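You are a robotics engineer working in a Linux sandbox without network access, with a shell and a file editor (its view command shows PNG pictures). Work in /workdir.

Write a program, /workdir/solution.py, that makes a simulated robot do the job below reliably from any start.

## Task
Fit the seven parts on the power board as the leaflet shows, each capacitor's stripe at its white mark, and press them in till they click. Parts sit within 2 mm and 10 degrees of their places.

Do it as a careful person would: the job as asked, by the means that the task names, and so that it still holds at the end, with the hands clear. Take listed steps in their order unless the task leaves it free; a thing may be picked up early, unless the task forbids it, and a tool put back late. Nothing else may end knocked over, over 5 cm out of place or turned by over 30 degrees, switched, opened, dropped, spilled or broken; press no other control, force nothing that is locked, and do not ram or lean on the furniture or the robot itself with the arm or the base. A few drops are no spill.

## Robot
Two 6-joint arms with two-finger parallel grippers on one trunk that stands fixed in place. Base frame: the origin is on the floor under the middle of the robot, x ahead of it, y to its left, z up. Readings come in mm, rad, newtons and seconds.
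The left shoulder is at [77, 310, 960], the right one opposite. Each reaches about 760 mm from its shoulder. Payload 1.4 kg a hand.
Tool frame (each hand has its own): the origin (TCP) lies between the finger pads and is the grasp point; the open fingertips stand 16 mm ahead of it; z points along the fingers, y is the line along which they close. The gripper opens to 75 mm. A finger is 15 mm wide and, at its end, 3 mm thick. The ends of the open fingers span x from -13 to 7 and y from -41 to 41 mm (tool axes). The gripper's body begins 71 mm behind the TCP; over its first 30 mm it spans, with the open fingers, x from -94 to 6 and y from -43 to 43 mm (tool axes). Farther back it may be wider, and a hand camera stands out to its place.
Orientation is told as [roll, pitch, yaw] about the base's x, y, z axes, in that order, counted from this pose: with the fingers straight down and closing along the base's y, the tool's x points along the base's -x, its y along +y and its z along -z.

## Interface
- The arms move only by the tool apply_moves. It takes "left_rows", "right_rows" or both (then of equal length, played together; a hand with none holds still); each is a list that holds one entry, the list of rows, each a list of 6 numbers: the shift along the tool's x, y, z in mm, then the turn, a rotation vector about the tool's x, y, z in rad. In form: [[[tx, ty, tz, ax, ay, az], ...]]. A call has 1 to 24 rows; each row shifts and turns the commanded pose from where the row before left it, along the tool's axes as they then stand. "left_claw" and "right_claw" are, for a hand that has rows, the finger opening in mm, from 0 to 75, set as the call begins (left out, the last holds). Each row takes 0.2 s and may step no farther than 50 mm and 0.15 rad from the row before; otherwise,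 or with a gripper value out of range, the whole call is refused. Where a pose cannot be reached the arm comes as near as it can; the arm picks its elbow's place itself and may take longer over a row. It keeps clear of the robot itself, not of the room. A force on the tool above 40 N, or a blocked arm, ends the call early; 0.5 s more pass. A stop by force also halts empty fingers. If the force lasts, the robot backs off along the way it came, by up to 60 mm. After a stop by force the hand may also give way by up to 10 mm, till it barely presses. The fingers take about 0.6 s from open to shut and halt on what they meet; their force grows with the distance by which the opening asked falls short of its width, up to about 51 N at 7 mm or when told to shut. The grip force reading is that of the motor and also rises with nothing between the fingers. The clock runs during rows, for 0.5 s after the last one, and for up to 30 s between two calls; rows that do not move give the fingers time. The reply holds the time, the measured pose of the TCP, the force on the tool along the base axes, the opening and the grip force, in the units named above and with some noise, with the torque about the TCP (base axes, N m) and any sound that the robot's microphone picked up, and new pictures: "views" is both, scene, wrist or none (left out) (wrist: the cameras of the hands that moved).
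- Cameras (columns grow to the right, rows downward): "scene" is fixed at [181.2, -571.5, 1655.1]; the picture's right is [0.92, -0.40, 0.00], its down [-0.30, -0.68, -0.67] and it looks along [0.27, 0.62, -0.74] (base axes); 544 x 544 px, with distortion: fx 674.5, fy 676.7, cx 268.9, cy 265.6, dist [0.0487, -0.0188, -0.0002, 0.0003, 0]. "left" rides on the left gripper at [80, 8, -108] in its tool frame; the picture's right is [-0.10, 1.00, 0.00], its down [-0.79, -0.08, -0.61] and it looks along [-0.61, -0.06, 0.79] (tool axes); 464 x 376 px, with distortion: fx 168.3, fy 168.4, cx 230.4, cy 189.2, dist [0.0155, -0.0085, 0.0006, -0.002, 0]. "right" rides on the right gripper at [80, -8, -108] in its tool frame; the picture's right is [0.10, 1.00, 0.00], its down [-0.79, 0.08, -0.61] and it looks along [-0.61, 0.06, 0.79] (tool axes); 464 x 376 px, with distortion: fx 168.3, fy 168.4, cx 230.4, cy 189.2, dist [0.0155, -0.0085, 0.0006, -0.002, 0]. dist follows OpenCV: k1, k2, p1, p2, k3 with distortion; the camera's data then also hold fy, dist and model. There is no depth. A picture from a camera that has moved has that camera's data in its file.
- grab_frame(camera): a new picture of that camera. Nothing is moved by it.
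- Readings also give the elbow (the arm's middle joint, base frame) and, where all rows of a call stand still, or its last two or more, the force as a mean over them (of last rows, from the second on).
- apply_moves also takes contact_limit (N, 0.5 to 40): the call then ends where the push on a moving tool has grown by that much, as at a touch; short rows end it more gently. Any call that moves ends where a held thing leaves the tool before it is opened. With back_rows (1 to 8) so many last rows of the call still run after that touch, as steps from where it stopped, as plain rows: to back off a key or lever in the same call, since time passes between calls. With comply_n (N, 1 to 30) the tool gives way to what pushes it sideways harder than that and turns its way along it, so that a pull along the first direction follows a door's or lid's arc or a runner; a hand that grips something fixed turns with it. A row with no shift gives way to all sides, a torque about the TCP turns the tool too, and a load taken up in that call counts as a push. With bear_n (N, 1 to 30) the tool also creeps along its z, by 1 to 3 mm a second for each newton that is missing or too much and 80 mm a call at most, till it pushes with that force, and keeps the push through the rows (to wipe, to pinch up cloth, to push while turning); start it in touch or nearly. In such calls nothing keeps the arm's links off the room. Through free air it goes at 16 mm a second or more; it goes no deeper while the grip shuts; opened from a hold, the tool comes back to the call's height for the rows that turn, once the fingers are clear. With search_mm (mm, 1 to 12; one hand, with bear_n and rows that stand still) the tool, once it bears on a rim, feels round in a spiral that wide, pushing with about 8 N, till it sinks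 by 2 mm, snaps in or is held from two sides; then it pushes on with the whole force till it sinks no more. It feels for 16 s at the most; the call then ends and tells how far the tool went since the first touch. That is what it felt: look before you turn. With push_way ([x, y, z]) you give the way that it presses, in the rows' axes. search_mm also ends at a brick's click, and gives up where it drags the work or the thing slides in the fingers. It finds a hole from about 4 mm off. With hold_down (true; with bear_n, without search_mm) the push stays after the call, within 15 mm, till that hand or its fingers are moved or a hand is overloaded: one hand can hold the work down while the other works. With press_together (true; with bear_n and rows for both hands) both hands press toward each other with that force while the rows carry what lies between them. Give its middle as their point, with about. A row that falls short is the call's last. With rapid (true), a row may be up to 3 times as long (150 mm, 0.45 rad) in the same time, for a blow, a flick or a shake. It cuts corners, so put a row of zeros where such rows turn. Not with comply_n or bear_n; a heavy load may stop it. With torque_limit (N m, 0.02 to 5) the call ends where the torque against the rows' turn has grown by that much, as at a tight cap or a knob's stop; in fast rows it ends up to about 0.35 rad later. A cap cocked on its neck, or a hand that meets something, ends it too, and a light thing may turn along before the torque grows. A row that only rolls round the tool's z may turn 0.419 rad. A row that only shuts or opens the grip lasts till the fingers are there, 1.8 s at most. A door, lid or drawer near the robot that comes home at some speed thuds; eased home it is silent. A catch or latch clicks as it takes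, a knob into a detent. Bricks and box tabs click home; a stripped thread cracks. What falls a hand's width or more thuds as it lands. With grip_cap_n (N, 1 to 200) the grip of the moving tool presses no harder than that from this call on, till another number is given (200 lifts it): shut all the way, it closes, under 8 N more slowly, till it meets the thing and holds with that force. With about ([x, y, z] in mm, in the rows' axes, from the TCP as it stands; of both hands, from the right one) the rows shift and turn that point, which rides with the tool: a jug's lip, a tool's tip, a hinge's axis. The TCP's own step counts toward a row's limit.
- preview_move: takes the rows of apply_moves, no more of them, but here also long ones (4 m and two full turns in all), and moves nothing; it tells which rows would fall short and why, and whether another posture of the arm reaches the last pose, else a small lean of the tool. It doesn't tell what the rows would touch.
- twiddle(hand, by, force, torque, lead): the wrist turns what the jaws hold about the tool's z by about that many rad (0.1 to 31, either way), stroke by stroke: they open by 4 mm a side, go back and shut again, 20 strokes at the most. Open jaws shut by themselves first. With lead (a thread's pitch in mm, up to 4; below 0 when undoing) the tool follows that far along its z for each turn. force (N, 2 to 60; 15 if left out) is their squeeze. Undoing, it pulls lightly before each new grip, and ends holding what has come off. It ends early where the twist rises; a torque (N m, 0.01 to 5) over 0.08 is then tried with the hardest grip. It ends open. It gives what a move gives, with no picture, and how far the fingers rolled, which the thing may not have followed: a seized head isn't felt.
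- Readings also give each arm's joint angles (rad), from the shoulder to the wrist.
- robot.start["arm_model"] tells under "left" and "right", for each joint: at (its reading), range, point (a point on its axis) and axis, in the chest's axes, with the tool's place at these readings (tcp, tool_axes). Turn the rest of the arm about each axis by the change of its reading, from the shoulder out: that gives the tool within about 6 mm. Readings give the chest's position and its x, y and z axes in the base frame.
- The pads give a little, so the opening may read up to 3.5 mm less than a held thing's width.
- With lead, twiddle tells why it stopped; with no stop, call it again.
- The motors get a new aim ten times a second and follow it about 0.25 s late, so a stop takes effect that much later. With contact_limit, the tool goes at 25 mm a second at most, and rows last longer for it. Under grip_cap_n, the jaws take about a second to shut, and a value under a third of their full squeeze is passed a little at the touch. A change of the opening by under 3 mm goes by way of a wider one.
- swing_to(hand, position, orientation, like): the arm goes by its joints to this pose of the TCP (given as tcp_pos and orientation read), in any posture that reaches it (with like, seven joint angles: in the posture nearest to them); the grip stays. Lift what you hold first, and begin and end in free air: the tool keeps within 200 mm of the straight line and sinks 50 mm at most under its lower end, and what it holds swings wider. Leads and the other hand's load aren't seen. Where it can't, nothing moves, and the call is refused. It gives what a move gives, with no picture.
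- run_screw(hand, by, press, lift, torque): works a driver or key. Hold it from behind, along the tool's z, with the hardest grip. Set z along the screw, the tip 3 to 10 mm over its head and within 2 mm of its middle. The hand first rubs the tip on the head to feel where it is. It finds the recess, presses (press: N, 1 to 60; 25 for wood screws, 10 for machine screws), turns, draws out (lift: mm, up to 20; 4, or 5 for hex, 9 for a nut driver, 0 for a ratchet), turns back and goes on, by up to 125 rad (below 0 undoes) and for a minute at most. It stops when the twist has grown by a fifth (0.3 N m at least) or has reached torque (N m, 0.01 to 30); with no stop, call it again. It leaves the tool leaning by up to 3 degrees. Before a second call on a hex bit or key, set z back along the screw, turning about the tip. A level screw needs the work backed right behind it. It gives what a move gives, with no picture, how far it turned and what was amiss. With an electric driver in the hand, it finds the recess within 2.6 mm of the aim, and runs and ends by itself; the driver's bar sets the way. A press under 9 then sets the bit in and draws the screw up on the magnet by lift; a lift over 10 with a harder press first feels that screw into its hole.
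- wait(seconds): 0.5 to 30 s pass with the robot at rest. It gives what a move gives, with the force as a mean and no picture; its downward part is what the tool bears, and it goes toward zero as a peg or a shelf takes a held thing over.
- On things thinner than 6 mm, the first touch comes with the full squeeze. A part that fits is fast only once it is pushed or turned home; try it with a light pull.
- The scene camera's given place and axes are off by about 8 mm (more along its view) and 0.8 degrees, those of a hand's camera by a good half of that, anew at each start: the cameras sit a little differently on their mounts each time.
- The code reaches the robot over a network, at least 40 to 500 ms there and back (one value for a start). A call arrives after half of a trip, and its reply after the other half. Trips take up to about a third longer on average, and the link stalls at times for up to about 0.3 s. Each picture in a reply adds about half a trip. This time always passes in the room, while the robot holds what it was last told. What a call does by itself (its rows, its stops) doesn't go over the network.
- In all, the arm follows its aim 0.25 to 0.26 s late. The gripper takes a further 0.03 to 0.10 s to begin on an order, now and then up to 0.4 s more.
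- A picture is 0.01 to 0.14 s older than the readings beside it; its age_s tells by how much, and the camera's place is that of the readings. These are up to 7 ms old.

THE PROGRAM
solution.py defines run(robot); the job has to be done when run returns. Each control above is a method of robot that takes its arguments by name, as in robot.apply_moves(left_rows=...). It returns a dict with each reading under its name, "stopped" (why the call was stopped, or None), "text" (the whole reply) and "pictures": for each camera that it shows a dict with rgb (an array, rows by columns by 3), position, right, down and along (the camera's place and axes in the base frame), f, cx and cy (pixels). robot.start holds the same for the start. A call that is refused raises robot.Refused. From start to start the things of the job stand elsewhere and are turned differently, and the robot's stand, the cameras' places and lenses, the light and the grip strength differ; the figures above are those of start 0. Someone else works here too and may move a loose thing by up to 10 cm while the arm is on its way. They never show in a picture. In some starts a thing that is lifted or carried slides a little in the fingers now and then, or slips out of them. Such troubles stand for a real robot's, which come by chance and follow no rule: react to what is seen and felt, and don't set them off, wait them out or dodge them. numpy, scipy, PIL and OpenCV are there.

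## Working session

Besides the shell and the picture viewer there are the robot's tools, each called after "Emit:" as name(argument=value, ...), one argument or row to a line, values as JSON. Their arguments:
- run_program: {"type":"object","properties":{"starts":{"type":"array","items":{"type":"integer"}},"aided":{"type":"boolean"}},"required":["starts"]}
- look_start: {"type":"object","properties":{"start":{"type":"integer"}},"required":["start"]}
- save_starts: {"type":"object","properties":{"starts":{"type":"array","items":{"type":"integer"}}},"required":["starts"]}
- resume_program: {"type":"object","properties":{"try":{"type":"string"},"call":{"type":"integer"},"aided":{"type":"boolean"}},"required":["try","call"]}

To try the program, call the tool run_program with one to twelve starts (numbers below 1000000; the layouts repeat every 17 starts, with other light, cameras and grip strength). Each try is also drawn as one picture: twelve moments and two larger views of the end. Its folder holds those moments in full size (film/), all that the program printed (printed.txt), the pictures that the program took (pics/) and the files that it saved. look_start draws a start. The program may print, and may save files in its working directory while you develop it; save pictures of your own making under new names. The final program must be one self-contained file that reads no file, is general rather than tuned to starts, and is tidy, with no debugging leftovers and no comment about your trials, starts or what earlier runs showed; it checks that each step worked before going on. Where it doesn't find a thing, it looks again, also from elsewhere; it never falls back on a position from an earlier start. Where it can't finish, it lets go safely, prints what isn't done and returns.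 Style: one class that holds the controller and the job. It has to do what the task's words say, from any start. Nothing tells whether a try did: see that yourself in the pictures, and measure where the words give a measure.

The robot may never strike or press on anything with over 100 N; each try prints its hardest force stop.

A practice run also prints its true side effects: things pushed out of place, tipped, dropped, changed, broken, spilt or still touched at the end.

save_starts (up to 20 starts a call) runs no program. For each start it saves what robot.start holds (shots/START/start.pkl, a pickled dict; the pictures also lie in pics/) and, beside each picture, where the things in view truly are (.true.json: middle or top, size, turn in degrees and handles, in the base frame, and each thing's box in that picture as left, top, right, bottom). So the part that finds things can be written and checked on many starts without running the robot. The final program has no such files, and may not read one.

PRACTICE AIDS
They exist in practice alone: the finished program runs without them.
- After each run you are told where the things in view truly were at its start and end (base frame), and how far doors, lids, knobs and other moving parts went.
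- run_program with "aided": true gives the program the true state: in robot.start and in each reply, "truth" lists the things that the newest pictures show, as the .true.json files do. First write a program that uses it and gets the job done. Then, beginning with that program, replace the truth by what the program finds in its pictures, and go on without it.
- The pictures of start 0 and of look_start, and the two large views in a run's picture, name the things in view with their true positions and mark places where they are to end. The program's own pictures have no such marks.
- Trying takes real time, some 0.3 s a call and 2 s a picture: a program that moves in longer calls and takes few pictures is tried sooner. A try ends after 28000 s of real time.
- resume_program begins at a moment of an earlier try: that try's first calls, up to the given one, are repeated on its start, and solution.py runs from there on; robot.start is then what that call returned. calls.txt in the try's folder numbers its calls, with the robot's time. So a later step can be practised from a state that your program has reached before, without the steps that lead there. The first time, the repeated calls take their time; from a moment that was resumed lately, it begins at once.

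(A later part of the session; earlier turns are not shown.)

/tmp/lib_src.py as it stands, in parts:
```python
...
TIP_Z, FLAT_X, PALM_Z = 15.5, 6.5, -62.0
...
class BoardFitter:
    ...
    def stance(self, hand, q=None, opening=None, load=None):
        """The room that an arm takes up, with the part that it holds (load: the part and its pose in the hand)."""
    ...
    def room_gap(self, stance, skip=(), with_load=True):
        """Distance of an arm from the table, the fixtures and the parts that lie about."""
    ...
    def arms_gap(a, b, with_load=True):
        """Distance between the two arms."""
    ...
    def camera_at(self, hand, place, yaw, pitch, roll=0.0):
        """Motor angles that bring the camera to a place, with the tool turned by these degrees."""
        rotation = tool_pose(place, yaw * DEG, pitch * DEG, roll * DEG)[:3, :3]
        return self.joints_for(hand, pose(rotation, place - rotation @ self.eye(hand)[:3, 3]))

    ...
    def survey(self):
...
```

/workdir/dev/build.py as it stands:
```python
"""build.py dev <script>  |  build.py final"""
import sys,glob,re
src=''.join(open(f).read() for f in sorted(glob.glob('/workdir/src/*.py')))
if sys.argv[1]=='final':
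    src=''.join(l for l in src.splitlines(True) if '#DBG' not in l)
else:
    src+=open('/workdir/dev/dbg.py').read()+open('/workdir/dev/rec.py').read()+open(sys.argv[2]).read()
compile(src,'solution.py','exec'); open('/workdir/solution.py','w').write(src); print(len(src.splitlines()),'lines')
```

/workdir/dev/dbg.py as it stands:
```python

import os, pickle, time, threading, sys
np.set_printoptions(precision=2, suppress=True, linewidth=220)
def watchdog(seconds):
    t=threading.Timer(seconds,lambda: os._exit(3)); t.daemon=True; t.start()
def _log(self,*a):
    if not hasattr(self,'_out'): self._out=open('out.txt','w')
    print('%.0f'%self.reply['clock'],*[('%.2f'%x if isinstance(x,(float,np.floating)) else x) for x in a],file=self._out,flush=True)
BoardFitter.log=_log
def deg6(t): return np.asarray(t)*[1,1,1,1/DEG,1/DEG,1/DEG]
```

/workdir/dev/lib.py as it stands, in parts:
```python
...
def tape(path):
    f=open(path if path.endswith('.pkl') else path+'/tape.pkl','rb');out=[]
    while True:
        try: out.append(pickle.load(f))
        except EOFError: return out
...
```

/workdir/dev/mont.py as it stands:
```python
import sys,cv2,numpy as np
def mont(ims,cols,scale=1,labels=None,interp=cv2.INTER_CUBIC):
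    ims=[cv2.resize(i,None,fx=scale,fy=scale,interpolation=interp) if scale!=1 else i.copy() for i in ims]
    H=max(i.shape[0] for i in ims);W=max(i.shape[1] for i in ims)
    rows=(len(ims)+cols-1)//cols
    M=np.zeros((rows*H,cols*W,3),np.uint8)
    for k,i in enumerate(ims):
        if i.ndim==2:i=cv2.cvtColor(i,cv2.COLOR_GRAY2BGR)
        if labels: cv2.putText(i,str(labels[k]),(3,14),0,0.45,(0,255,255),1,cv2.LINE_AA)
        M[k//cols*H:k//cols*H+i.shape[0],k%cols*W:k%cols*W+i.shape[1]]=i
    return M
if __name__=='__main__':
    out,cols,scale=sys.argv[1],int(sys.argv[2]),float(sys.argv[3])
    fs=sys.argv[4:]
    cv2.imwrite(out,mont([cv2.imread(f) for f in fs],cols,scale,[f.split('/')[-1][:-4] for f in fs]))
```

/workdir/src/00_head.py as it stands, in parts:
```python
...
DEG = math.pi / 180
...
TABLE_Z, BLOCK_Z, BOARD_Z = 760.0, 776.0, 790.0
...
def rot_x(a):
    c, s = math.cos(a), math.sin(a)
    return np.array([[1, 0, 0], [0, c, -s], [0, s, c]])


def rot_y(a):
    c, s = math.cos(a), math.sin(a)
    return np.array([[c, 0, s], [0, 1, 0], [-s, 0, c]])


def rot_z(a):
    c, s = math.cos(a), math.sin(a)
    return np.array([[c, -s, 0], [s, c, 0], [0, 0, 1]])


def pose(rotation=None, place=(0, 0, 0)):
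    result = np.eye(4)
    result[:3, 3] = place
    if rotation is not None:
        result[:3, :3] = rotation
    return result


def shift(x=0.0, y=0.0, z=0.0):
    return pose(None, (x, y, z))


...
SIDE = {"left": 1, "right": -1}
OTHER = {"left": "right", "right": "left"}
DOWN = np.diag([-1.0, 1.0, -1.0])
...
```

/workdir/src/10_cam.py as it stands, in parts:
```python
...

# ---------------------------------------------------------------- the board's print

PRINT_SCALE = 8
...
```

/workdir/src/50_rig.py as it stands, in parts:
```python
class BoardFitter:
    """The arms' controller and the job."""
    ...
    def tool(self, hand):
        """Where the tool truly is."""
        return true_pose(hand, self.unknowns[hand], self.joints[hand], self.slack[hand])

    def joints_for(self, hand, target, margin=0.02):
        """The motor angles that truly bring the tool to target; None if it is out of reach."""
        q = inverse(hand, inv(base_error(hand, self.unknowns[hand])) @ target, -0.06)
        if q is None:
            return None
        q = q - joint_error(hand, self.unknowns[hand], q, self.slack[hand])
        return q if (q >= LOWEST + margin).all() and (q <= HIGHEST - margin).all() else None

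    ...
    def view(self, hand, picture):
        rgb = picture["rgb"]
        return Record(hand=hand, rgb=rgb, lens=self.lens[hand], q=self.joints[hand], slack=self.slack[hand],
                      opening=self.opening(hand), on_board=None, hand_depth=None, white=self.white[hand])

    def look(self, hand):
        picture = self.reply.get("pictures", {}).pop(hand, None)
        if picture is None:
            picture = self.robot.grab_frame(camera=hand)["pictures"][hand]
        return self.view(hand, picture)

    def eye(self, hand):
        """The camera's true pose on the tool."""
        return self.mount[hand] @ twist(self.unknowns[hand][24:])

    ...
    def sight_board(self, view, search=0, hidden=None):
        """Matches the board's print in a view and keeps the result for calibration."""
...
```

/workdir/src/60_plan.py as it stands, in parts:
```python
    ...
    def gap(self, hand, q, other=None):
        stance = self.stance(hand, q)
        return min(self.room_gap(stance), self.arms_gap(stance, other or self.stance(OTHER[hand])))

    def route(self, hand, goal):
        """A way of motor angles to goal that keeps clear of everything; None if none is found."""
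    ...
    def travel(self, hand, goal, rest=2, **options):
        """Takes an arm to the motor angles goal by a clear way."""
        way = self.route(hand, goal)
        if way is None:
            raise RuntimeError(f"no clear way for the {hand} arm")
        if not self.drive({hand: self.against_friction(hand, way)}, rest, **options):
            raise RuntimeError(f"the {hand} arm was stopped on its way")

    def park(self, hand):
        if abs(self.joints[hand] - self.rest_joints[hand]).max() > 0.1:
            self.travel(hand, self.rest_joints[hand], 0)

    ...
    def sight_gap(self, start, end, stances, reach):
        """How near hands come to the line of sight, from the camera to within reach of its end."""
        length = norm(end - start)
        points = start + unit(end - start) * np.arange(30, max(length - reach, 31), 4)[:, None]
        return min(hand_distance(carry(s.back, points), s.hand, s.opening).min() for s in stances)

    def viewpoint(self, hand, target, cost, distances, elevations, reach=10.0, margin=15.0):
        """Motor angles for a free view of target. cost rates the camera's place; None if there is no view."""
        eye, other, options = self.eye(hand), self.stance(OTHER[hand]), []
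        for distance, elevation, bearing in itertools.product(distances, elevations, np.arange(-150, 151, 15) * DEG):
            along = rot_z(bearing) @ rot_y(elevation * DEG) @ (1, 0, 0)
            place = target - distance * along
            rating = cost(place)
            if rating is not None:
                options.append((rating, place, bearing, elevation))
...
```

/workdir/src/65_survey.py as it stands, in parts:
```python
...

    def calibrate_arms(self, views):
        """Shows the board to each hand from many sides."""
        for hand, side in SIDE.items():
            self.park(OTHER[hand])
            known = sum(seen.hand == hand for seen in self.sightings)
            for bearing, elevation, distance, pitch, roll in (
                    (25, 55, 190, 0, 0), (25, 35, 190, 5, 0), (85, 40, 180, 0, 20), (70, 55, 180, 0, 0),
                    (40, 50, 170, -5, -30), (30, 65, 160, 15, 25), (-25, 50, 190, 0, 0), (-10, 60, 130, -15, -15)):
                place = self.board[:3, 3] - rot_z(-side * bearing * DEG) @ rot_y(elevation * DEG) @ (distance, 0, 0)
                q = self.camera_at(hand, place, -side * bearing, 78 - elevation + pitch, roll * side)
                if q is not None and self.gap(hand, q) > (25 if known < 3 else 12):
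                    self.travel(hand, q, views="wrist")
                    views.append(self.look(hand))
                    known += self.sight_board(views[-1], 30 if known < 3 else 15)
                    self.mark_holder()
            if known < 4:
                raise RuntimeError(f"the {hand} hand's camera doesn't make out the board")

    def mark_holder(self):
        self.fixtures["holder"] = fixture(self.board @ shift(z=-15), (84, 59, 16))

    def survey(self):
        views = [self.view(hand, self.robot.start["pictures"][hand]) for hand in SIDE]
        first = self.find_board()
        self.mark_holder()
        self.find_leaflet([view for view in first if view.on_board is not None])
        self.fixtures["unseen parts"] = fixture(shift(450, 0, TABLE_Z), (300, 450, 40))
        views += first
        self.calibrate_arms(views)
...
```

Emit:
run_program(
  starts=[102,103,104,105,106,107,108,109,110,111,112,113],
  aided=true,
)

```text
start 102: the program ran to its end; ended at 189 s after 46 calls; force stops 0; side effects: none; picture: runs/010_start102/film.png
truly, at the start (base frame, mm): barrel jack middle [505.0, -135.0, 779.0], turned -86.0 degrees; ring choke middle [361.0, 237.0, 782.0], turned 45.0 degrees; small capacitor middle [361.0, -101.0, 773.0], turned -94.0 degrees; small capacitor middle [402.0, -142.0, 785.0], turned 4.0 degrees; transformer middle [446.0, 256.0, 786.0], turned -70.0 degrees; heat sink middle [528.0, 220.0, 768.0], turned -111.0 degrees; large capacitor middle [452.0, -138.0, 790.0], turned -176.0 degrees; right parts block middle [432.0, -140.0, 768.0], turned -86.0 degrees; left parts block middle [446.0, 256.0, 768.0], turned -70.0 degrees; power board leaflet middle [729.0, -57.0, 893.0], turned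 -88.0 degrees
truly, at the end (base frame, mm): barrel jack middle [505.0, -135.0, 779.0], turned -86.0 degrees; ring choke middle [361.0, 237.0, 782.0], turned 45.0 degrees; small capacitor middle [361.0, -101.0, 773.0], turned -94.0 degrees; small capacitor middle [402.0, -142.0, 785.0], turned 4.0 degrees; transformer middle [446.0, 256.0, 786.0], turned -70.0 degrees; heat sink middle [528.0, 220.0, 768.0], turned -111.0 degrees; large capacitor middle [452.0, -138.0, 790.0], turned -176.0 degrees; left parts block middle [446.0, 256.0, 768.0], turned -70.0 degrees; right parts block middle [432.0, -140.0, 768.0], turned -86.0 degrees

start 103: the program ran to its end; ended at 205 s after 46 calls; force stops 0; side effects: none; picture: runs/010_start103/film.png
truly, at the start (base frame, mm): barrel jack middle [504.0, -186.0, 779.0], turned -68.0 degrees; ring choke middle [425.0, 163.0, 782.0], turned -66.0 degrees; small capacitor middle [366.0, -240.0, 785.0], turned -68.0 degrees; small capacitor middle [391.0, -148.0, 767.0], turned -1.0 degrees; transformer middle [459.0, 156.0, 786.0], turned -78.0 degrees; heat sink middle [517.0, 168.0, 788.0], turned -78.0 degrees; large capacitor middle [454.0, -205.0, 790.0], turned -158.0 degrees; right parts block middle [436.0, -213.0, 768.0], turned -68.0 degrees; left parts block middle [459.0, 156.0, 768.0], turned -78.0 degrees; power board leaflet middle [685.0, -85.0, 893.0], turned -92.0 degrees; clear blister tray middle [630.0, 650.0, 830.0], turned 90.0 degrees
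truly, at the end (base frame, mm): barrel jack middle [504.0, -186.0, 779.0], turned -68.0 degrees; ring choke middle [425.0, 163.0, 782.0], turned -66.0 degrees; small capacitor middle [366.0, -240.0, 785.0], turned -68.0 degrees; small capacitor middle [391.0, -148.0, 767.0], turned -1.0 degrees; transformer middle [459.0, 156.0, 786.0], turned -78.0 degrees; heat sink middle [517.0, 168.0, 788.0], turned -78.0 degrees; large capacitor middle [454.0, -205.0, 790.0], turned -158.0 degrees; right parts block middle [436.0, -213.0, 768.0], turned -68.0 degrees; left parts block middle [459.0, 156.0, 768.0], turned -78.0 degrees

start 104: the program ran to its end; ended at 14 s after 4 calls; force stops 0; side effects: none; picture: runs/010_start104/film.png
truly, at the start (base frame, mm): barrel jack middle [510.0, -281.0, 767.0], turned -157.0 degrees; ring choke middle [523.0, 291.0, 766.0], turned 35.0 degrees; small capacitor middle [355.0, -269.0, 785.0], turned -72.0 degrees; small capacitor middle [398.0, -255.0, 785.0], turned 18.0 degrees; transformer middle [554.0, 209.0, 786.0], turned -110.0 degrees; heat sink middle [633.0, 166.0, 783.0], turned -173.0 degrees; large capacitor middle [445.0, -239.0, 790.0], turned -162.0 degrees; right parts block middle [426.0, -245.0, 768.0], turned -72.0 degrees; left parts block middle [554.0, 209.0, 768.0], turned -110.0 degrees
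truly, at the end (base frame, mm): barrel jack middle [510.0, -281.0, 767.0], turned -157.0 degrees; ring choke middle [523.0, 291.0, 766.0], turned 35.0 degrees; small capacitor middle [355.0, -269.0, 785.0], turned -72.0 degrees; small capacitor middle [398.0, -255.0, 785.0], turned 18.0 degrees; transformer middle [554.0, 209.0, 786.0], turned -110.0 degrees; heat sink middle [633.0, 166.0, 783.0], turned -173.0 degrees; large capacitor middle [445.0, -239.0, 790.0], turned -162.0 degrees; power board leaflet middle [788.0, -16.0, 893.0], turned -92.0 degrees; right parts block middle [426.0, -245.0, 768.0], turned -72.0 degrees; left parts block middle [554.0, 209.0, 768.0], turned -110.0 degrees

start 105: the program ran to its end; ended at 166 s after 41 calls; force stops 0; side effects: none; picture: runs/010_start105/film.png
truly, at the start (base frame, mm): barrel jack middle [548.0, -123.0, 779.0], turned -70.0 degrees; ring choke middle [289.0, 302.0, 766.0], turned 76.0 degrees; small capacitor middle [409.0, -174.0, 785.0], turned -70.0 degrees; small capacitor middle [451.0, -158.0, 785.0], turned 20.0 degrees; transformer middle [377.0, 259.0, 786.0], turned -79.0 degrees; heat sink middle [436.0, 271.0, 788.0], turned -79.0 degrees; large capacitor middle [498.0, -141.0, 790.0], turned -160.0 degrees; left parts block middle [377.0, 259.0, 768.0], turned -79.0 degrees; right parts block middle [479.0, -148.0, 768.0], turned -70.0 degrees; power board leaflet middle [660.0, 178.0, 893.0], turned -73.0 degrees
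truly, at the end (base frame, mm): barrel jack middle [548.0, -123.0, 779.0], turned -70.0 degrees; ring choke middle [289.0, 302.0, 766.0], turned 76.0 degrees; small capacitor middle [409.0, -174.0, 785.0], turned -70.0 degrees; small capacitor middle [451.0, -158.0, 785.0], turned 20.0 degrees; transformer middle [377.0, 259.0, 786.0], turned -79.0 degrees; heat sink middle [436.0, 271.0, 788.0], turned -79.0 degrees; large capacitor middle [498.0, -141.0, 790.0], turned -160.0 degrees; left parts block middle [377.0, 259.0, 768.0], turned -79.0 degrees; right parts block middle [479.0, -148.0, 768.0], turned -70.0 degrees; power board leaflet middle [660.0, 178.0, 893.0], turned -73.0 degrees

start 106: the program ran to its end; ended at 180 s after 46 calls; force stops 0; side effects: none; picture: runs/010_start106/film.png
truly, at the start (base frame, mm): barrel jack middle [606.0, -194.0, 784.0], turned -172.0 degrees; ring choke middle [280.0, 240.0, 782.0], turned -24.0 degrees; small capacitor middle [470.0, -231.0, 785.0], turned -72.0 degrees; small capacitor middle [513.0, -217.0, 785.0], turned 18.0 degrees; transformer middle [335.0, 216.0, 786.0], turned -115.0 degrees; heat sink middle [389.0, 191.0, 788.0], turned -115.0 degrees; large capacitor middle [560.0, -201.0, 790.0], turned -162.0 degrees; left parts block middle [335.0, 216.0, 768.0], turned -115.0 degrees; right parts block middle [541.0, -208.0, 768.0], turned -72.0 degrees; power board leaflet middle [613.0, 110.0, 893.0], turned -76.0 degrees
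truly, at the end (base frame, mm): ring choke middle [280.0, 240.0, 782.0], turned -24.0 degrees; small capacitor middle [470.0, -231.0, 785.0], turned -72.0 degrees; small capacitor middle [513.0, -217.0, 785.0], turned 18.0 degrees; transformer middle [335.0, 216.0, 786.0], turned -115.0 degrees; heat sink middle [389.0, 191.0, 788.0], turned -115.0 degrees; large capacitor middle [560.0, -201.0, 790.0], turned -162.0 degrees; left parts block middle [335.0, 216.0, 768.0], turned -115.0 degrees; right parts block middle [541.0, -208.0, 768.0], turned -72.0 degrees; power board leaflet middle [613.0, 110.0, 893.0], turned -76.0 degrees

start 107: the program ran to its end; ended at 171 s after 42 calls; force stops 0; side effects: none; picture: runs/010_start107/film.png
truly, at the start (base frame, mm): barrel jack middle [475.0, -124.0, 783.0], turned 107.0 degrees; ring choke middle [517.0, 281.0, 782.0], turned -50.0 degrees; small capacitor middle [332.0, -116.0, 783.0], turned 80.0 degrees; small capacitor middle [368.0, -147.0, 783.0], turned 39.0 degrees; transformer middle [448.0, 240.0, 786.0], turned -69.0 degrees; heat sink middle [310.0, 208.0, 768.0], turned 85.0 degrees; large capacitor middle [423.0, -136.0, 790.0], turned -177.0 degrees; left parts block middle [448.0, 240.0, 768.0], turned -69.0 degrees; right parts block middle [404.0, -137.0, 768.0], turned -87.0 degrees
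truly, at the end (base frame, mm): barrel jack middle [475.0, -124.0, 783.0], turned 107.0 degrees; ring choke middle [517.0, 281.0, 782.0], turned -50.0 degrees; small capacitor middle [332.0, -116.0, 783.0], turned 80.0 degrees; small capacitor middle [368.0, -147.0, 783.0], turned 39.0 degrees; transformer middle [448.0, 240.0, 786.0], turned -69.0 degrees; heat sink middle [310.0, 208.0, 768.0], turned 85.0 degrees; large capacitor middle [423.0, -136.0, 790.0], turned -177.0 degrees; left parts block middle [448.0, 240.0, 768.0], turned -69.0 degrees; right parts block middle [404.0, -137.0, 768.0], turned -87.0 degrees

start 108: the program ran to its end; ended at 189 s after 46 calls; force stops 0; side effects: none; picture: runs/010_start108/film.png
truly, at the start (base frame, mm): barrel jack middle [525.0, -209.0, 779.0], turned -95.0 degrees; ring choke middle [387.0, 306.0, 786.0], turned -107.0 degrees; small capacitor middle [320.0, -187.0, 766.0], turned -81.0 degrees; small capacitor middle [422.0, -199.0, 785.0], turned -5.0 degrees; transformer middle [440.0, 290.0, 786.0], turned -107.0 degrees; heat sink middle [563.0, 241.0, 768.0], turned -13.0 degrees; large capacitor middle [494.0, -151.0, 778.0], turned -91.0 degrees; right parts block middle [452.0, -202.0, 768.0], turned -95.0 degrees; left parts block middle [440.0, 290.0, 768.0], turned -107.0 degrees; power board leaflet middle [696.0, 62.0, 893.0], turned -91.0 degrees
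truly, at the end (base frame, mm): barrel jack middle [525.0, -209.0, 779.0], turned -95.0 degrees; ring choke middle [387.0, 306.0, 786.0], turned -107.0 degrees; small capacitor middle [320.0, -187.0, 766.0], turned -81.0 degrees; small capacitor middle [422.0, -199.0, 785.0], turned -5.0 degrees; transformer middle [440.0, 290.0, 786.0], turned -107.0 degrees; heat sink middle [563.0, 241.0, 768.0], turned -13.0 degrees; large capacitor middle [494.0, -151.0, 778.0], turned -91.0 degrees; left parts block middle [440.0, 290.0, 768.0], turned -107.0 degrees; right parts block middle [452.0, -202.0, 768.0], turned -95.0 degrees

start 109: the program ran to its end; ended at 172 s after 45 calls; force stops 0; side effects: none; picture: runs/010_start109/film.png
truly, at the start (base frame, mm): barrel jack middle [467.0, -93.0, 768.0], turned 10.0 degrees; ring choke middle [264.0, 241.0, 782.0], turned 153.0 degrees; small capacitor middle [346.0, -154.0, 785.0], turned -80.0 degrees; small capacitor middle [391.0, -159.0, 782.0], turned -125.0 degrees; transformer middle [314.0, 241.0, 786.0], turned -100.0 degrees; heat sink middle [373.0, 231.0, 788.0], turned -100.0 degrees; large capacitor middle [440.0, -138.0, 790.0], turned -170.0 degrees; left parts block middle [314.0, 241.0, 768.0], turned -100.0 degrees; right parts block middle [420.0, -142.0, 768.0], turned -80.0 degrees; power board leaflet middle [668.0, 130.0, 893.0], turned -96.0 degrees
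truly, at the end (base frame, mm): barrel jack middle [467.0, -93.0, 768.0], turned 10.0 degrees; ring choke middle [264.0, 241.0, 782.0], turned 153.0 degrees; small capacitor middle [346.0, -154.0, 785.0], turned -80.0 degrees; small capacitor middle [391.0, -159.0, 782.0], turned -125.0 degrees; transformer middle [314.0, 241.0, 786.0], turned -100.0 degrees; heat sink middle [373.0, 231.0, 788.0], turned -100.0 degrees; large capacitor middle [440.0, -138.0, 790.0], turned -170.0 degrees; left parts block middle [314.0, 241.0, 768.0], turned -100.0 degrees; right parts block middle [420.0, -142.0, 768.0], turned -80.0 degrees; power board leaflet middle [668.0, 130.0, 893.0], turned -96.0 degrees

start 110: the program ran to its end; ended at 152 s after 41 calls; force stops 0; side effects: none; picture: runs/010_start110/film.png
truly, at the start (base frame, mm): barrel jack middle [465.0, -184.0, 779.0], turned -67.0 degrees; ring choke middle [386.0, 153.0, 786.0], turned -90.0 degrees; small capacitor middle [341.0, -245.0, 782.0], turned 113.0 degrees; small capacitor middle [370.0, -223.0, 785.0], turned 23.0 degrees; transformer middle [441.0, 153.0, 786.0], turned -90.0 degrees; heat sink middle [501.0, 143.0, 783.0], turned -117.0 degrees; large capacitor middle [416.0, -204.0, 790.0], turned -157.0 degrees; right parts block middle [398.0, -211.0, 768.0], turned -67.0 degrees; left parts block middle [441.0, 153.0, 768.0], turned -90.0 degrees
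truly, at the end (base frame, mm): barrel jack middle [465.0, -184.0, 779.0], turned -67.0 degrees; ring choke middle [386.0, 153.0, 786.0], turned -90.0 degrees; small capacitor middle [341.0, -245.0, 782.0], turned 113.0 degrees; small capacitor middle [370.0, -223.0, 785.0], turned 23.0 degrees; transformer middle [441.0, 153.0, 786.0], turned -90.0 degrees; heat sink middle [501.0, 143.0, 783.0], turned -117.0 degrees; large capacitor middle [416.0, -204.0, 790.0], turned -157.0 degrees; right parts block middle [398.0, -211.0, 768.0], turned -67.0 degrees; left parts block middle [441.0, 153.0, 768.0], turned -90.0 degrees

start 111: the program ran to its end; ended at 13 s after 4 calls; force stops 0; side effects: none; picture: runs/010_start111/film.png
truly, at the start (base frame, mm): barrel jack middle [496.0, -263.0, 783.0], turned -138.0 degrees; ring choke middle [458.0, 200.0, 786.0], turned -75.0 degrees; small capacitor middle [360.0, -177.0, 785.0], turned -116.0 degrees; small capacitor middle [401.0, -197.0, 785.0], turned -26.0 degrees; transformer middle [511.0, 214.0, 786.0], turned -75.0 degrees; heat sink middle [569.0, 229.0, 788.0], turned -75.0 degrees; large capacitor middle [445.0, -219.0, 790.0], turned 154.0 degrees; right parts block middle [428.0, -210.0, 768.0], turned -116.0 degrees; left parts block middle [511.0, 214.0, 768.0], turned -75.0 degrees
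truly, at the end (base frame, mm): barrel jack middle [496.0, -263.0, 783.0], turned -138.0 degrees; ring choke middle [458.0, 200.0, 786.0], turned -75.0 degrees; small capacitor middle [360.0, -177.0, 785.0], turned -116.0 degrees; small capacitor middle [401.0, -197.0, 785.0], turned -26.0 degrees; transformer middle [511.0, 214.0, 786.0], turned -75.0 degrees; heat sink middle [569.0, 229.0, 788.0], turned -75.0 degrees; large capacitor middle [445.0, -219.0, 790.0], turned 154.0 degrees; power board leaflet middle [770.0, -81.0, 893.0], turned -97.0 degrees; right parts block middle [428.0, -210.0, 768.0], turned -116.0 degrees; left parts block middle [511.0, 214.0, 768.0], turned -75.0 degrees

start 112: the program ran to its end; ended at 188 s after 45 calls; force stops 0; side effects: none; picture: runs/010_start112/film.png
truly, at the start (base frame, mm): barrel jack middle [451.0, -186.0, 779.0], turned -65.0 degrees; ring choke middle [347.0, 213.0, 786.0], turned -60.0 degrees; small capacitor middle [317.0, -248.0, 785.0], turned -65.0 degrees; small capacitor middle [358.0, -229.0, 785.0], turned 25.0 degrees; transformer middle [394.0, 240.0, 786.0], turned -61.0 degrees; heat sink middle [421.0, 254.0, 783.0], turned -177.0 degrees; large capacitor middle [454.0, -258.0, 771.0], turned 97.0 degrees; right parts block middle [385.0, -216.0, 768.0], turned -65.0 degrees; left parts block middle [394.0, 241.0, 768.0], turned -60.0 degrees; power board leaflet middle [667.0, 23.0, 893.0], turned -90.0 degrees
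truly, at the end (base frame, mm): barrel jack middle [451.0, -186.0, 779.0], turned -65.0 degrees; ring choke middle [347.0, 213.0, 786.0], turned -60.0 degrees; small capacitor middle [317.0, -248.0, 785.0], turned -65.0 degrees; small capacitor middle [358.0, -229.0, 785.0], turned 25.0 degrees; transformer middle [394.0, 240.0, 786.0], turned -61.0 degrees; heat sink middle [421.0, 254.0, 783.0], turned -177.0 degrees; large capacitor middle [454.0, -258.0, 771.0], turned 97.0 degrees; left parts block middle [394.0, 241.0, 768.0], turned -60.0 degrees; right parts block middle [385.0, -216.0, 768.0], turned -65.0 degrees

start 113: the program ran to its end; ended at 162 s after 43 calls; force stops 0; side effects: none; picture: runs/010_start113/film.png
truly, at the start (base frame, mm): barrel jack middle [642.0, -187.0, 783.0], turned 24.0 degrees; ring choke middle [354.0, 227.0, 782.0], turned -171.0 degrees; small capacitor middle [496.0, -172.0, 785.0], turned -95.0 degrees; small capacitor middle [541.0, -176.0, 785.0], turned -4.0 degrees; transformer middle [427.0, 262.0, 786.0], turned -63.0 degrees; heat sink middle [480.0, 289.0, 788.0], turned -63.0 degrees; large capacitor middle [590.0, -179.0, 790.0], turned 176.0 degrees; left parts block middle [427.0, 262.0, 768.0], turned -63.0 degrees; power board leaflet middle [687.0, 107.0, 893.0], turned -78.0 degrees; right parts block middle [570.0, -178.0, 768.0], turned -94.0 degrees
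truly, at the end (base frame, mm): barrel jack middle [642.0, -187.0, 783.0], turned 24.0 degrees; ring choke middle [354.0, 227.0, 782.0], turned -171.0 degrees; small capacitor middle [496.0, -172.0, 785.0], turned -95.0 degrees; small capacitor middle [541.0, -176.0, 785.0], turned -4.0 degrees; transformer middle [427.0, 262.0, 786.0], turned -63.0 degrees; heat sink middle [480.0, 289.0, 788.0], turned -63.0 degrees; large capacitor middle [590.0, -179.0, 790.0], turned 176.0 degrees; left parts block middle [427.0, 262.0, 768.0], turned -63.0 degrees; right parts block middle [570.0, -178.0, 768.0], turned -94.0 degrees
```

```bash
cd /workdir; grep -H '!!!\|cpu\|leaflet\|parts' runs/010_*/out.txt | cut -c6-150
```

```text
010_start102/out.txt:2 leaflet 1.50 [652.06 -74.88 760.  ] 3.00
010_start102/out.txt:52 leaflet 1.71 [645.76 -43.79 760.  ] 4.50
010_start102/out.txt:76 7 parts
010_start102/out.txt:189 cpu 28.63
010_start103/out.txt:3 leaflet 1.76 [599.43 -90.59 760.  ] -3.00
010_start103/out.txt:57 leaflet 1.70 [596.06 -76.17 760.  ] -1.50
010_start103/out.txt:81 7 parts
010_start103/out.txt:205 cpu 37.74
010_start104/out.txt:3 leaflet 1.28 [717.09 -46.07 760.  ] -4.50
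010_start104/out.txt:14 !!! the left hand's camera doesn't make out the board
010_start104/out.txt:14 cpu 4.11
010_start105/out.txt:2 leaflet 1.69 [568.44 151.28 760.  ] 15.00
010_start105/out.txt:46 leaflet 1.64 [572.11 154.92 760.  ] 16.50
010_start105/out.txt:71 7 parts
010_start105/out.txt:166 cpu 25.81
010_start106/out.txt:2 leaflet 1.64 [527.86 100.1  760.  ] 16.50
010_start106/out.txt:50 leaflet 1.52 [517.87 100.46 760.  ] 15.00
010_start106/out.txt:72 7 parts
010_start106/out.txt:180 cpu 27.32
010_start107/out.txt:4 leaflet 1.68 [599.56 133.81 760.  ] -1.50
010_start107/out.txt:41 leaflet 1.54 [601.87 145.75 760.  ] -1.50
010_start107/out.txt:41 !!! no side left (290, 170, 990)
010_start107/out.txt:61 7 parts
010_start107/out.txt:171 cpu 26.71
010_start108/out.txt:2 leaflet 1.62 [612.  68. 760.] 0.00
010_start108/out.txt:44 leaflet 1.69 [601.57  57.73 760.  ] -1.50
010_start108/out.txt:67 7 parts
010_start108/out.txt:189 cpu 32.42
010_start109/out.txt:2 leaflet 1.78 [589.81 146.51 760.  ] -4.50
010_start109/out.txt:50 leaflet 1.74 [591.03 138.71 760.  ] -6.00
010_start109/out.txt:50 !!! no side left (290, 170, 990)
010_start109/out.txt:70 7 parts
010_start109/out.txt:172 cpu 28.90
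010_start110/out.txt:3 leaflet 1.78 [576.83   7.1  760.  ] -4.50
010_start110/out.txt:52 leaflet 1.67 [580.03  -3.19 760.  ] -4.50
010_start110/out.txt:74 7 parts
010_start110/out.txt:152 cpu 24.47
010_start111/out.txt:3 leaflet 1.49 [689.01 -72.25 760.  ] -9.00
010_start111/out.txt:13 !!! the left hand's camera doesn't make out the board
010_start111/out.txt:13 cpu 3.67
010_start112/out.txt:2 leaflet 1.74 [582.53  18.21 760.  ] -1.50
010_start112/out.txt:54 leaflet 1.77 [577.22  29.67 760.  ] 1.50
010_start112/out.txt:54 !!! no side left (290, 170, 990)
010_start112/out.txt:75 7 parts
010_start112/out.txt:188 cpu 28.72
010_start113/out.txt:4 leaflet 1.70 [609.15  75.83 760.  ] 9.00
010_start113/out.txt:45 leaflet 1.61 [601.94  73.27 760.  ] 10.50
010_start113/out.txt:68 7 parts
010_start113/out.txt:162 cpu 25.21
```

```bash
cd /workdir; cat runs/010_start104/out.txt runs/010_start111/out.txt| cut -c1-160; cat >> dev/lib.py <<'E'
class Replay:
    """plays a tape back to the program, whatever it asks"""
    class Refused(Exception): pass
    def __init__(s,path): s.T=tape(path);s.start=s.T[0][4];s.n=0
    def __getattr__(s,name):
        def call(**k):
            s.n+=1;assert s.T[s.n][1]==name,(s.n,name,s.T[s.n][1]);return s.T[s.n][4]
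        return call
E
cat > dev/t22.py <<'E'
from lib import *
f=BoardFitter(Replay('../runs/010_start104'));f.log=print
f.calibrate_arms=lambda v:None
f.survey();print(f.board[:3,3])
for hand,side in SIDE.items():
  for bearing, elevation, distance, pitch, roll in ((25, 55, 190, 0, 0), (25, 35, 190, 5, 0), (85, 40, 180, 0, 20), (70, 55, 180, 0, 0),(40, 50, 170, -5, -30), (30, 65, 160, 15, 25), (-25, 50, 190, 0, 0), (-10, 60, 130, -15, -15)):
    place = f.board[:3, 3] - rot_z(-side * bearing * DEG) @ rot_y(elevation * DEG) @ (distance, 0, 0)
    q = f.camera_at(hand, place, -side * bearing, 78 - elevation + pitch, roll * side)
    if q is None: print(hand,bearing,None);continue
    s=f.stance(hand,q);print(hand,bearing,q,s.tool[:3,3],f.room_gap(s),f.arms_gap(s,f.stance(OTHER[hand],f.rest_joints[OTHER[hand]])))
E
cd dev; timeout 100 python3 t22.py
```

```text
3 sight left (np.float32(0.92596555), array([-6.09,  4.35, -2.12,  0.02,  0.01, -0.  ]))
3 sight right (np.float32(0.95412475), array([ -6.85,   5.85, -10.78,   0.03,   0.04,  -0.02]))
3 leaflet 1.28 [717.09 -46.07 760.  ] -4.50
10 sight left (np.float32(0.9235914), array([10.26,  3.23,  6.61,  0.03, -0.04, -0.01]))
14 sight left (np.float32(0.9387665), array([-2.63,  0.41, -0.9 , -0.01,  0.  , -0.  ]))
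14 !!! the left hand's camera doesn't make out the board
14 cpu 4.11
3 sight left (np.float32(0.9531497), array([-9.3 , -9.44, -3.79, -0.02,  0.02,  0.03]))
3 sight right (np.float32(0.9660129), array([-10.79,  -4.  ,  -7.97,  -0.01,   0.02,  -0.05]))
3 leaflet 1.49 [689.01 -72.25 760.  ] -9.00
10 sight left (np.float32(0.9472232), array([-0.01,  0.31,  5.3 ,  0.01, -0.01,  0.  ]))
13 sight left (np.float32(0.9540919), array([ 3.18,  1.98,  2.26, -0.  ,  0.  ,  0.  ]))
13 !!! the left hand's camera doesn't make out the board
13 cpu 3.67
sight left (np.float32(0.92596555), array([-6.09,  4.35, -2.12,  0.02,  0.01, -0.  ]))
sight right (np.float32(0.95412475), array([ -6.85,   5.85, -10.78,   0.03,   0.04,  -0.02]))
leaflet 1.2786262 [717.09 -46.07 760.  ] -4.499999999999928
leaflet 1.2018487 [717.09 -46.07 760.  ] -4.499999999999928
[532.91 -54.3  790.  ]
left 25 None
left 25 [-0.71  0.69  1.44  0.17  0.19  0.2 ] [510.1  -53.02 885.9 ] 70.69322686639453 184.87044803588265
left 85 [-0.58  0.9   1.07  0.45 -0.26 -0.68] [561.07 -41.81 872.35] 46.012909899298734 300.5597356449107
left 70 None
left 40 None
left 30 None
left -25 None
left -10 None
right 25 [ 0.49  0.97  0.81  0.93 -0.03 -0.06] [538.7  -42.93 875.56] 58.75425769934782 339.92027736824144
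right 25 [ 0.5   0.48  1.79 -0.   -0.06 -0.06] [513.14 -54.85 885.77] 70.56873425672245 345.96354548063385
right 85 [0.38 0.71 1.41 0.33 0.36 0.84] [562.69 -64.14 871.97] 45.636597902897165 389.8637621278104
right 70 [0.47 1.04 0.71 1.06 0.26 0.69] [530.89 -36.74 867.38] 50.55990810467006 348.89553332259413
right 40 [0.43 1.1  0.67 1.11 0.6  0.29] [494.7   -5.   867.47] 34.024667402625255 369.96789598601885
right 30 None
right -25 [ 0.54  1.02  0.71  1.09 -0.41 -0.93] [538.55 -48.32 876.12] 59.37667046838487 316.0085949184719
right -10 None
```

```bash
cd /workdir; python3 - <<'E'
p='/workdir/src/65_survey.py';s=open(p).read()
a=s.index("    def calibrate_arms");b=s.index("    def mark_holder")
s=s[:a]+'''    def calibrate_arms(self, views):
        """Shows the board to each hand in postures that differ as much as they can."""
        for hand in SIDE:
            self.park(OTHER[hand])
            aims = [aimed_camera(self.board[:3, 3], *way) for way in itertools.product(
                (150, 210), (30, 45, 60), range(-100, 101, 20), (22, 32), [0], (-35, 0, 35))]
            options = [(q, aim) for aim in aims for q in [self.joints_to_see(hand, aim, 0.12)] if q is not None]
            tried = [self.joints[hand]]
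            while options and len(tried) < 14:
                known = sum(seen.hand == hand for seen in self.sightings)
                if known >= 9:
                    break
                if known < 2:
                    options.sort(key=lambda option: -norm(option[0] - tried[-1]))
                else:
                    options.sort(key=lambda option: norm((option[0] - tried) * (2, 1, 1, 1, 1, 1), axis=1).min()
                                 - 0.35 * abs(option[0] - tried[-1]).max())
                q = self.joints_to_see(hand, options.pop()[1])
                if q is not None and self.gap(hand, q) > (25 if known < 4 else 12) and self.route(hand, q):
                    tried.append(q)
                    self.travel(hand, q, views="wrist")
                    views.append(self.look(hand))
                    self.sight_board(views[-1], 30 if known < 4 else 15)
                    self.mark_holder()
            if sum(seen.hand == hand for seen in self.sightings) < 4:
                raise RuntimeError(f"the {hand} hand's camera doesn't make out the board")

'''+s[b:]
open(p,'w').write(s)
p='/workdir/src/10_cam.py';s=open(p).read()
s=s.replace('''# ---------------------------------------------------------------- the board's print
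''','''def aimed_camera(target, distance, elevation, bearing, high, wide, spin):
    """A hand camera's place and its tool's axes, for a look at target. The angles are in degrees:
    high and wide tell where in the picture the target appears, spin rolls the hand about the line of sight."""
    aim = rot_z(bearing * DEG) @ rot_y((elevation - 90) * DEG) @ DOWN
    return pose(aim @ rot_z(spin * DEG) @ rot_y((37.6 - high) * DEG) @ rot_x(wide * DEG), target - distance * aim[:, 2])


# ---------------------------------------------------------------- the board's print
''')
open(p,'w').write(s)
p='/workdir/src/60_plan.py';s=open(p).read()
a=s.index("    def viewpoint")
s=s[:a]+'''    def joints_to_see(self, hand, aim, margin=0.06):
        """Motor angles that bring the camera to the place of aim, with the tool along its axes."""
        return self.joints_for(hand, aim @ pose(None, -self.eye(hand)[:3, 3]), margin)

    def viewpoint(self, hand, target, cost, distances, elevations, reach=10.0, margin=15.0):
        """Motor angles for a free view of target. cost rates the camera's place; None if there is no view."""
        other, options, best = self.stance(OTHER[hand]), [], (math.inf, None)
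        for way in itertools.product(distances, elevations, range(-150, 151, 15)):
            place = aimed_camera(target, *way, 0, 0, 0)[:3, 3]
            rating = cost(place)
            if rating is not None and self.sight_gap(place, target, [other], reach) > 2:
                options.append((rating, place, way))
        turns = sorted((abs(high - 22) / 100 + abs(wide) / 150 + abs(spin) / 400, high, wide, spin)
                       for high, wide, spin in itertools.product((22, 34, 12), (0, -25, 25), (0, -45, 45, -90, 90)))
        for rating, place, way in sorted(options, key=lambda option: option[0]):
            for penalty, *angles in turns:
                if rating + penalty >= best[0]:
                    break
                aim = aimed_camera(target, *way, *angles)
                if (aim @ shift(-80, 0, 108 + TIP_Z))[2, 3] < TABLE_Z + margin:
                    continue
                q = self.joints_to_see(hand, aim)
                total = math.inf if q is None else rating + penalty + 0.08 * abs(q - self.joints[hand]).max()
                if total >= best[0]:
                    continue
                stance = self.stance(hand, q)
                if (self.room_gap(stance) > margin and self.arms_gap(stance, other) > margin
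                        and self.sight_gap(place, target, [stance], 0) > 6):
                    best = (total, q)
        return best[1]

'''
open(p,'w').write(s)
p='/workdir/dev/fake.py';s=open(p).read()
s=s.replace("BOARD={","BOARD={2:(533,-54),")
open(p,'w').write(s)
E
python3 dev/build.py dev dev/p5.py; timeout 500 python3 dev/fake.py 4 2 16; head -3 /tmp/f/start4/out.txt; tail -n1 /tmp/f/start16/out.txt
```

```text
1262 lines
4 47 calls 710 rows 33 pics []
2 52 calls 736 rows 35 pics []
16 47 calls 673 rows 33 pics []
84 7 parts
84 viewpoint 0.51 [280. 240. 782.] [-28.39 -54.5   80.3 ]
88 viewpoint 0.20 [280. 240. 782.] [32.48 52.06 80.15]
168 cpu 27.56
```

Emit:
run_program(
  starts=[121,128,114,115,116,117,118],
  aided=true,
)

```text
start 121: the program ran to its end; ended at 199 s after 51 calls; force stops 0; side effects: none; picture: runs/011_start121/film.png
truly, at the start (base frame, mm): barrel jack middle [510.0, -281.0, 767.0], turned -157.0 degrees; ring choke middle [523.0, 291.0, 766.0], turned 35.0 degrees; small capacitor middle [355.0, -269.0, 785.0], turned -72.0 degrees; small capacitor middle [398.0, -255.0, 785.0], turned 18.0 degrees; transformer middle [554.0, 209.0, 786.0], turned -110.0 degrees; heat sink middle [633.0, 166.0, 783.0], turned -173.0 degrees; large capacitor middle [445.0, -239.0, 790.0], turned -162.0 degrees; left parts block middle [554.0, 209.0, 768.0], turned -110.0 degrees; right parts block middle [426.0, -245.0, 768.0], turned -72.0 degrees
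truly, at the end (base frame, mm): barrel jack middle [510.0, -281.0, 767.0], turned -157.0 degrees; ring choke middle [523.0, 291.0, 766.0], turned 35.0 degrees; small capacitor middle [355.0, -269.0, 785.0], turned -72.0 degrees; small capacitor middle [398.0, -255.0, 785.0], turned 18.0 degrees; transformer middle [554.0, 209.0, 786.0], turned -110.0 degrees; heat sink middle [633.0, 166.0, 783.0], turned -173.0 degrees; large capacitor middle [445.0, -239.0, 790.0], turned -162.0 degrees; right parts block middle [426.0, -245.0, 768.0], turned -72.0 degrees; left parts block middle [554.0, 209.0, 768.0], turned -110.0 degrees

start 128: the program ran to its end; ended at 187 s after 46 calls; force stops 0; side effects: none; picture: runs/011_start128/film.png
truly, at the start (base frame, mm): barrel jack middle [496.0, -263.0, 783.0], turned -138.0 degrees; ring choke middle [458.0, 200.0, 786.0], turned -75.0 degrees; small capacitor middle [360.0, -177.0, 785.0], turned -116.0 degrees; small capacitor middle [401.0, -197.0, 785.0], turned -26.0 degrees; transformer middle [511.0, 214.0, 786.0], turned -75.0 degrees; heat sink middle [569.0, 230.0, 788.0], turned -75.0 degrees; large capacitor middle [446.0, -219.0, 790.0], turned 154.0 degrees; left parts block middle [511.0, 214.0, 768.0], turned -75.0 degrees; right parts block middle [428.0, -210.0, 768.0], turned -116.0 degrees
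truly, at the end (base frame, mm): barrel jack middle [496.0, -263.0, 783.0], turned -138.0 degrees; ring choke middle [458.0, 200.0, 786.0], turned -75.0 degrees; small capacitor middle [360.0, -177.0, 785.0], turned -116.0 degrees; small capacitor middle [401.0, -197.0, 785.0], turned -26.0 degrees; transformer middle [511.0, 214.0, 786.0], turned -75.0 degrees; heat sink middle [569.0, 230.0, 788.0], turned -75.0 degrees; large capacitor middle [446.0, -219.0, 790.0], turned 154.0 degrees; right parts block middle [428.0, -210.0, 768.0], turned -116.0 degrees; left parts block middle [511.0, 214.0, 768.0], turned -75.0 degrees

start 114: the program ran to its end; ended at 154 s after 51 calls; force stops 0; side effects: none; picture: runs/011_start114/film.png
truly, at the start (base frame, mm): barrel jack middle [424.0, -266.0, 779.0], turned -62.0 degrees; ring choke middle [270.0, 83.0, 782.0], turned -11.0 degrees; small capacitor middle [278.0, -334.0, 782.0], turned -9.0 degrees; small capacitor middle [317.0, -314.0, 783.0], turned -73.0 degrees; transformer middle [322.0, 92.0, 786.0], turned -82.0 degrees; heat sink middle [387.0, 94.0, 783.0], turned 75.0 degrees; large capacitor middle [370.0, -294.0, 787.0], turned -45.0 degrees; left parts block middle [322.0, 92.0, 768.0], turned -82.0 degrees; right parts block middle [359.0, -300.0, 768.0], turned -62.0 degrees; power board leaflet middle [600.0, 43.0, 893.0], turned -103.0 degrees
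truly, at the end (base frame, mm): barrel jack middle [424.0, -266.0, 779.0], turned -62.0 degrees; ring choke middle [270.0, 83.0, 782.0], turned -11.0 degrees; small capacitor middle [278.0, -334.0, 782.0], turned -9.0 degrees; small capacitor middle [317.0, -314.0, 783.0], turned -73.0 degrees; transformer middle [322.0, 92.0, 786.0], turned -82.0 degrees; heat sink middle [387.0, 94.0, 783.0], turned 75.0 degrees; large capacitor middle [370.0, -294.0, 787.0], turned -45.0 degrees; left parts block middle [322.0, 92.0, 768.0], turned -82.0 degrees; right parts block middle [359.0, -300.0, 768.0], turned -62.0 degrees; power board leaflet middle [603.0, 43.0, 893.0], turned -102.0 degrees

start 115: the program ran to its end; ended at 186 s after 47 calls; force stops 0; side effects: none; picture: runs/011_start115/film.png
truly, at the start (base frame, mm): barrel jack middle [651.0, -208.0, 779.0], turned -118.0 degrees; ring choke middle [344.0, 281.0, 782.0], turned 24.0 degrees; small capacitor middle [520.0, -138.0, 785.0], turned -118.0 degrees; small capacitor middle [560.0, -160.0, 785.0], turned -28.0 degrees; transformer middle [397.0, 293.0, 786.0], turned -75.0 degrees; heat sink middle [501.0, 376.0, 769.0], turned -113.0 degrees; large capacitor middle [570.0, -215.0, 779.0], turned 68.0 degrees; left parts block middle [397.0, 293.0, 768.0], turned -75.0 degrees; power board leaflet middle [695.0, 154.0, 893.0], turned -89.0 degrees
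truly, at the end (base frame, mm): barrel jack middle [651.0, -208.0, 779.0], turned -118.0 degrees; ring choke middle [344.0, 281.0, 782.0], turned 24.0 degrees; small capacitor middle [520.0, -138.0, 785.0], turned -118.0 degrees; small capacitor middle [560.0, -160.0, 785.0], turned -28.0 degrees; transformer middle [397.0, 293.0, 786.0], turned -75.0 degrees; heat sink middle [501.0, 376.0, 769.0], turned -113.0 degrees; large capacitor middle [570.0, -215.0, 779.0], turned 68.0 degrees; left parts block middle [397.0, 293.0, 768.0], turned -75.0 degrees; right parts block middle [586.0, -174.0, 768.0], turned -118.0 degrees

start 116: the program ran to its end; ended at 226 s after 57 calls; force stops 0; side effects: none; picture: runs/011_start116/film.png
truly, at the start (base frame, mm): barrel jack middle [605.0, -231.0, 779.0], turned -110.0 degrees; ring choke middle [248.0, 264.0, 782.0], turned -1.0 degrees; small capacitor middle [454.0, -160.0, 782.0], turned -48.0 degrees; small capacitor middle [541.0, -152.0, 766.0], turned -60.0 degrees; transformer middle [324.0, 238.0, 786.0], turned -106.0 degrees; heat sink middle [368.0, 157.0, 768.0], turned 76.0 degrees; large capacitor middle [557.0, -224.0, 787.0], turned -1.0 degrees; left parts block middle [324.0, 238.0, 768.0], turned -106.0 degrees; power board leaflet middle [597.0, 111.0, 893.0], turned -74.0 degrees; right parts block middle [536.0, -206.0, 768.0], turned -110.0 degrees
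truly, at the end (base frame, mm): barrel jack middle [605.0, -231.0, 779.0], turned -110.0 degrees; ring choke middle [248.0, 264.0, 782.0], turned -1.0 degrees; small capacitor middle [454.0, -160.0, 782.0], turned -48.0 degrees; small capacitor middle [511.0, -90.0, 767.0], turned -55.0 degrees; heat sink middle [368.0, 157.0, 768.0], turned 76.0 degrees; large capacitor middle [557.0, -224.0, 787.0], turned -1.0 degrees; left parts block middle [324.0, 238.0, 768.0], turned -106.0 degrees; right parts block middle [536.0, -206.0, 768.0], turned -110.0 degrees; power board leaflet middle [597.0, 111.0, 893.0], turned -74.0 degrees

start 117: the program ran to its end; ended at 185 s after 47 calls; force stops 0; side effects: none; picture: runs/011_start117/film.png
truly, at the start (base frame, mm): barrel jack middle [614.0, -239.0, 768.0], turned -159.0 degrees; ring choke middle [375.0, 261.0, 786.0], turned -58.0 degrees; small capacitor middle [460.0, -243.0, 785.0], turned -69.0 degrees; small capacitor middle [523.0, -225.0, 782.0], turned -154.0 degrees; transformer middle [421.0, 291.0, 786.0], turned -58.0 degrees; heat sink middle [486.0, 361.0, 783.0], turned 9.0 degrees; large capacitor middle [548.0, -209.0, 790.0], turned -159.0 degrees; left parts block middle [421.0, 291.0, 768.0], turned -58.0 degrees; right parts block middle [530.0, -216.0, 768.0], turned -69.0 degrees
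truly, at the end (base frame, mm): barrel jack middle [614.0, -239.0, 768.0], turned -159.0 degrees; ring choke middle [375.0, 261.0, 786.0], turned -58.0 degrees; small capacitor middle [460.0, -243.0, 785.0], turned -69.0 degrees; small capacitor middle [523.0, -225.0, 782.0], turned -154.0 degrees; transformer middle [421.0, 291.0, 786.0], turned -58.0 degrees; heat sink middle [486.0, 361.0, 783.0], turned 9.0 degrees; large capacitor middle [548.0, -209.0, 790.0], turned -159.0 degrees; left parts block middle [421.0, 291.0, 768.0], turned -58.0 degrees; right parts block middle [530.0, -216.0, 768.0], turned -69.0 degrees

start 118: the program ran to its end; ended at 175 s after 44 calls; force stops 0; side effects: none; picture: runs/011_start118/film.png
truly, at the start (base frame, mm): barrel jack middle [494.0, -244.0, 779.0], turned -76.0 degrees; ring choke middle [507.0, 200.0, 786.0], turned -84.0 degrees; small capacitor middle [351.0, -279.0, 785.0], turned -76.0 degrees; small capacitor middle [394.0, -268.0, 785.0], turned 14.0 degrees; transformer middle [562.0, 205.0, 786.0], turned -84.0 degrees; heat sink middle [621.0, 211.0, 788.0], turned -84.0 degrees; large capacitor middle [443.0, -256.0, 790.0], turned -166.0 degrees; right parts block middle [423.0, -261.0, 768.0], turned -76.0 degrees; left parts block middle [562.0, 205.0, 768.0], turned -84.0 degrees
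truly, at the end (base frame, mm): barrel jack middle [494.0, -244.0, 779.0], turned -76.0 degrees; ring choke middle [507.0, 200.0, 786.0], turned -84.0 degrees; small capacitor middle [351.0, -279.0, 785.0], turned -76.0 degrees; small capacitor middle [394.0, -268.0, 785.0], turned 14.0 degrees; transformer middle [562.0, 205.0, 786.0], turned -84.0 degrees; heat sink middle [621.0, 211.0, 788.0], turned -84.0 degrees; large capacitor middle [443.0, -256.0, 790.0], turned -166.0 degrees; right parts block middle [423.0, -261.0, 768.0], turned -76.0 degrees; left parts block middle [562.0, 205.0, 768.0], turned -84.0 degrees
```

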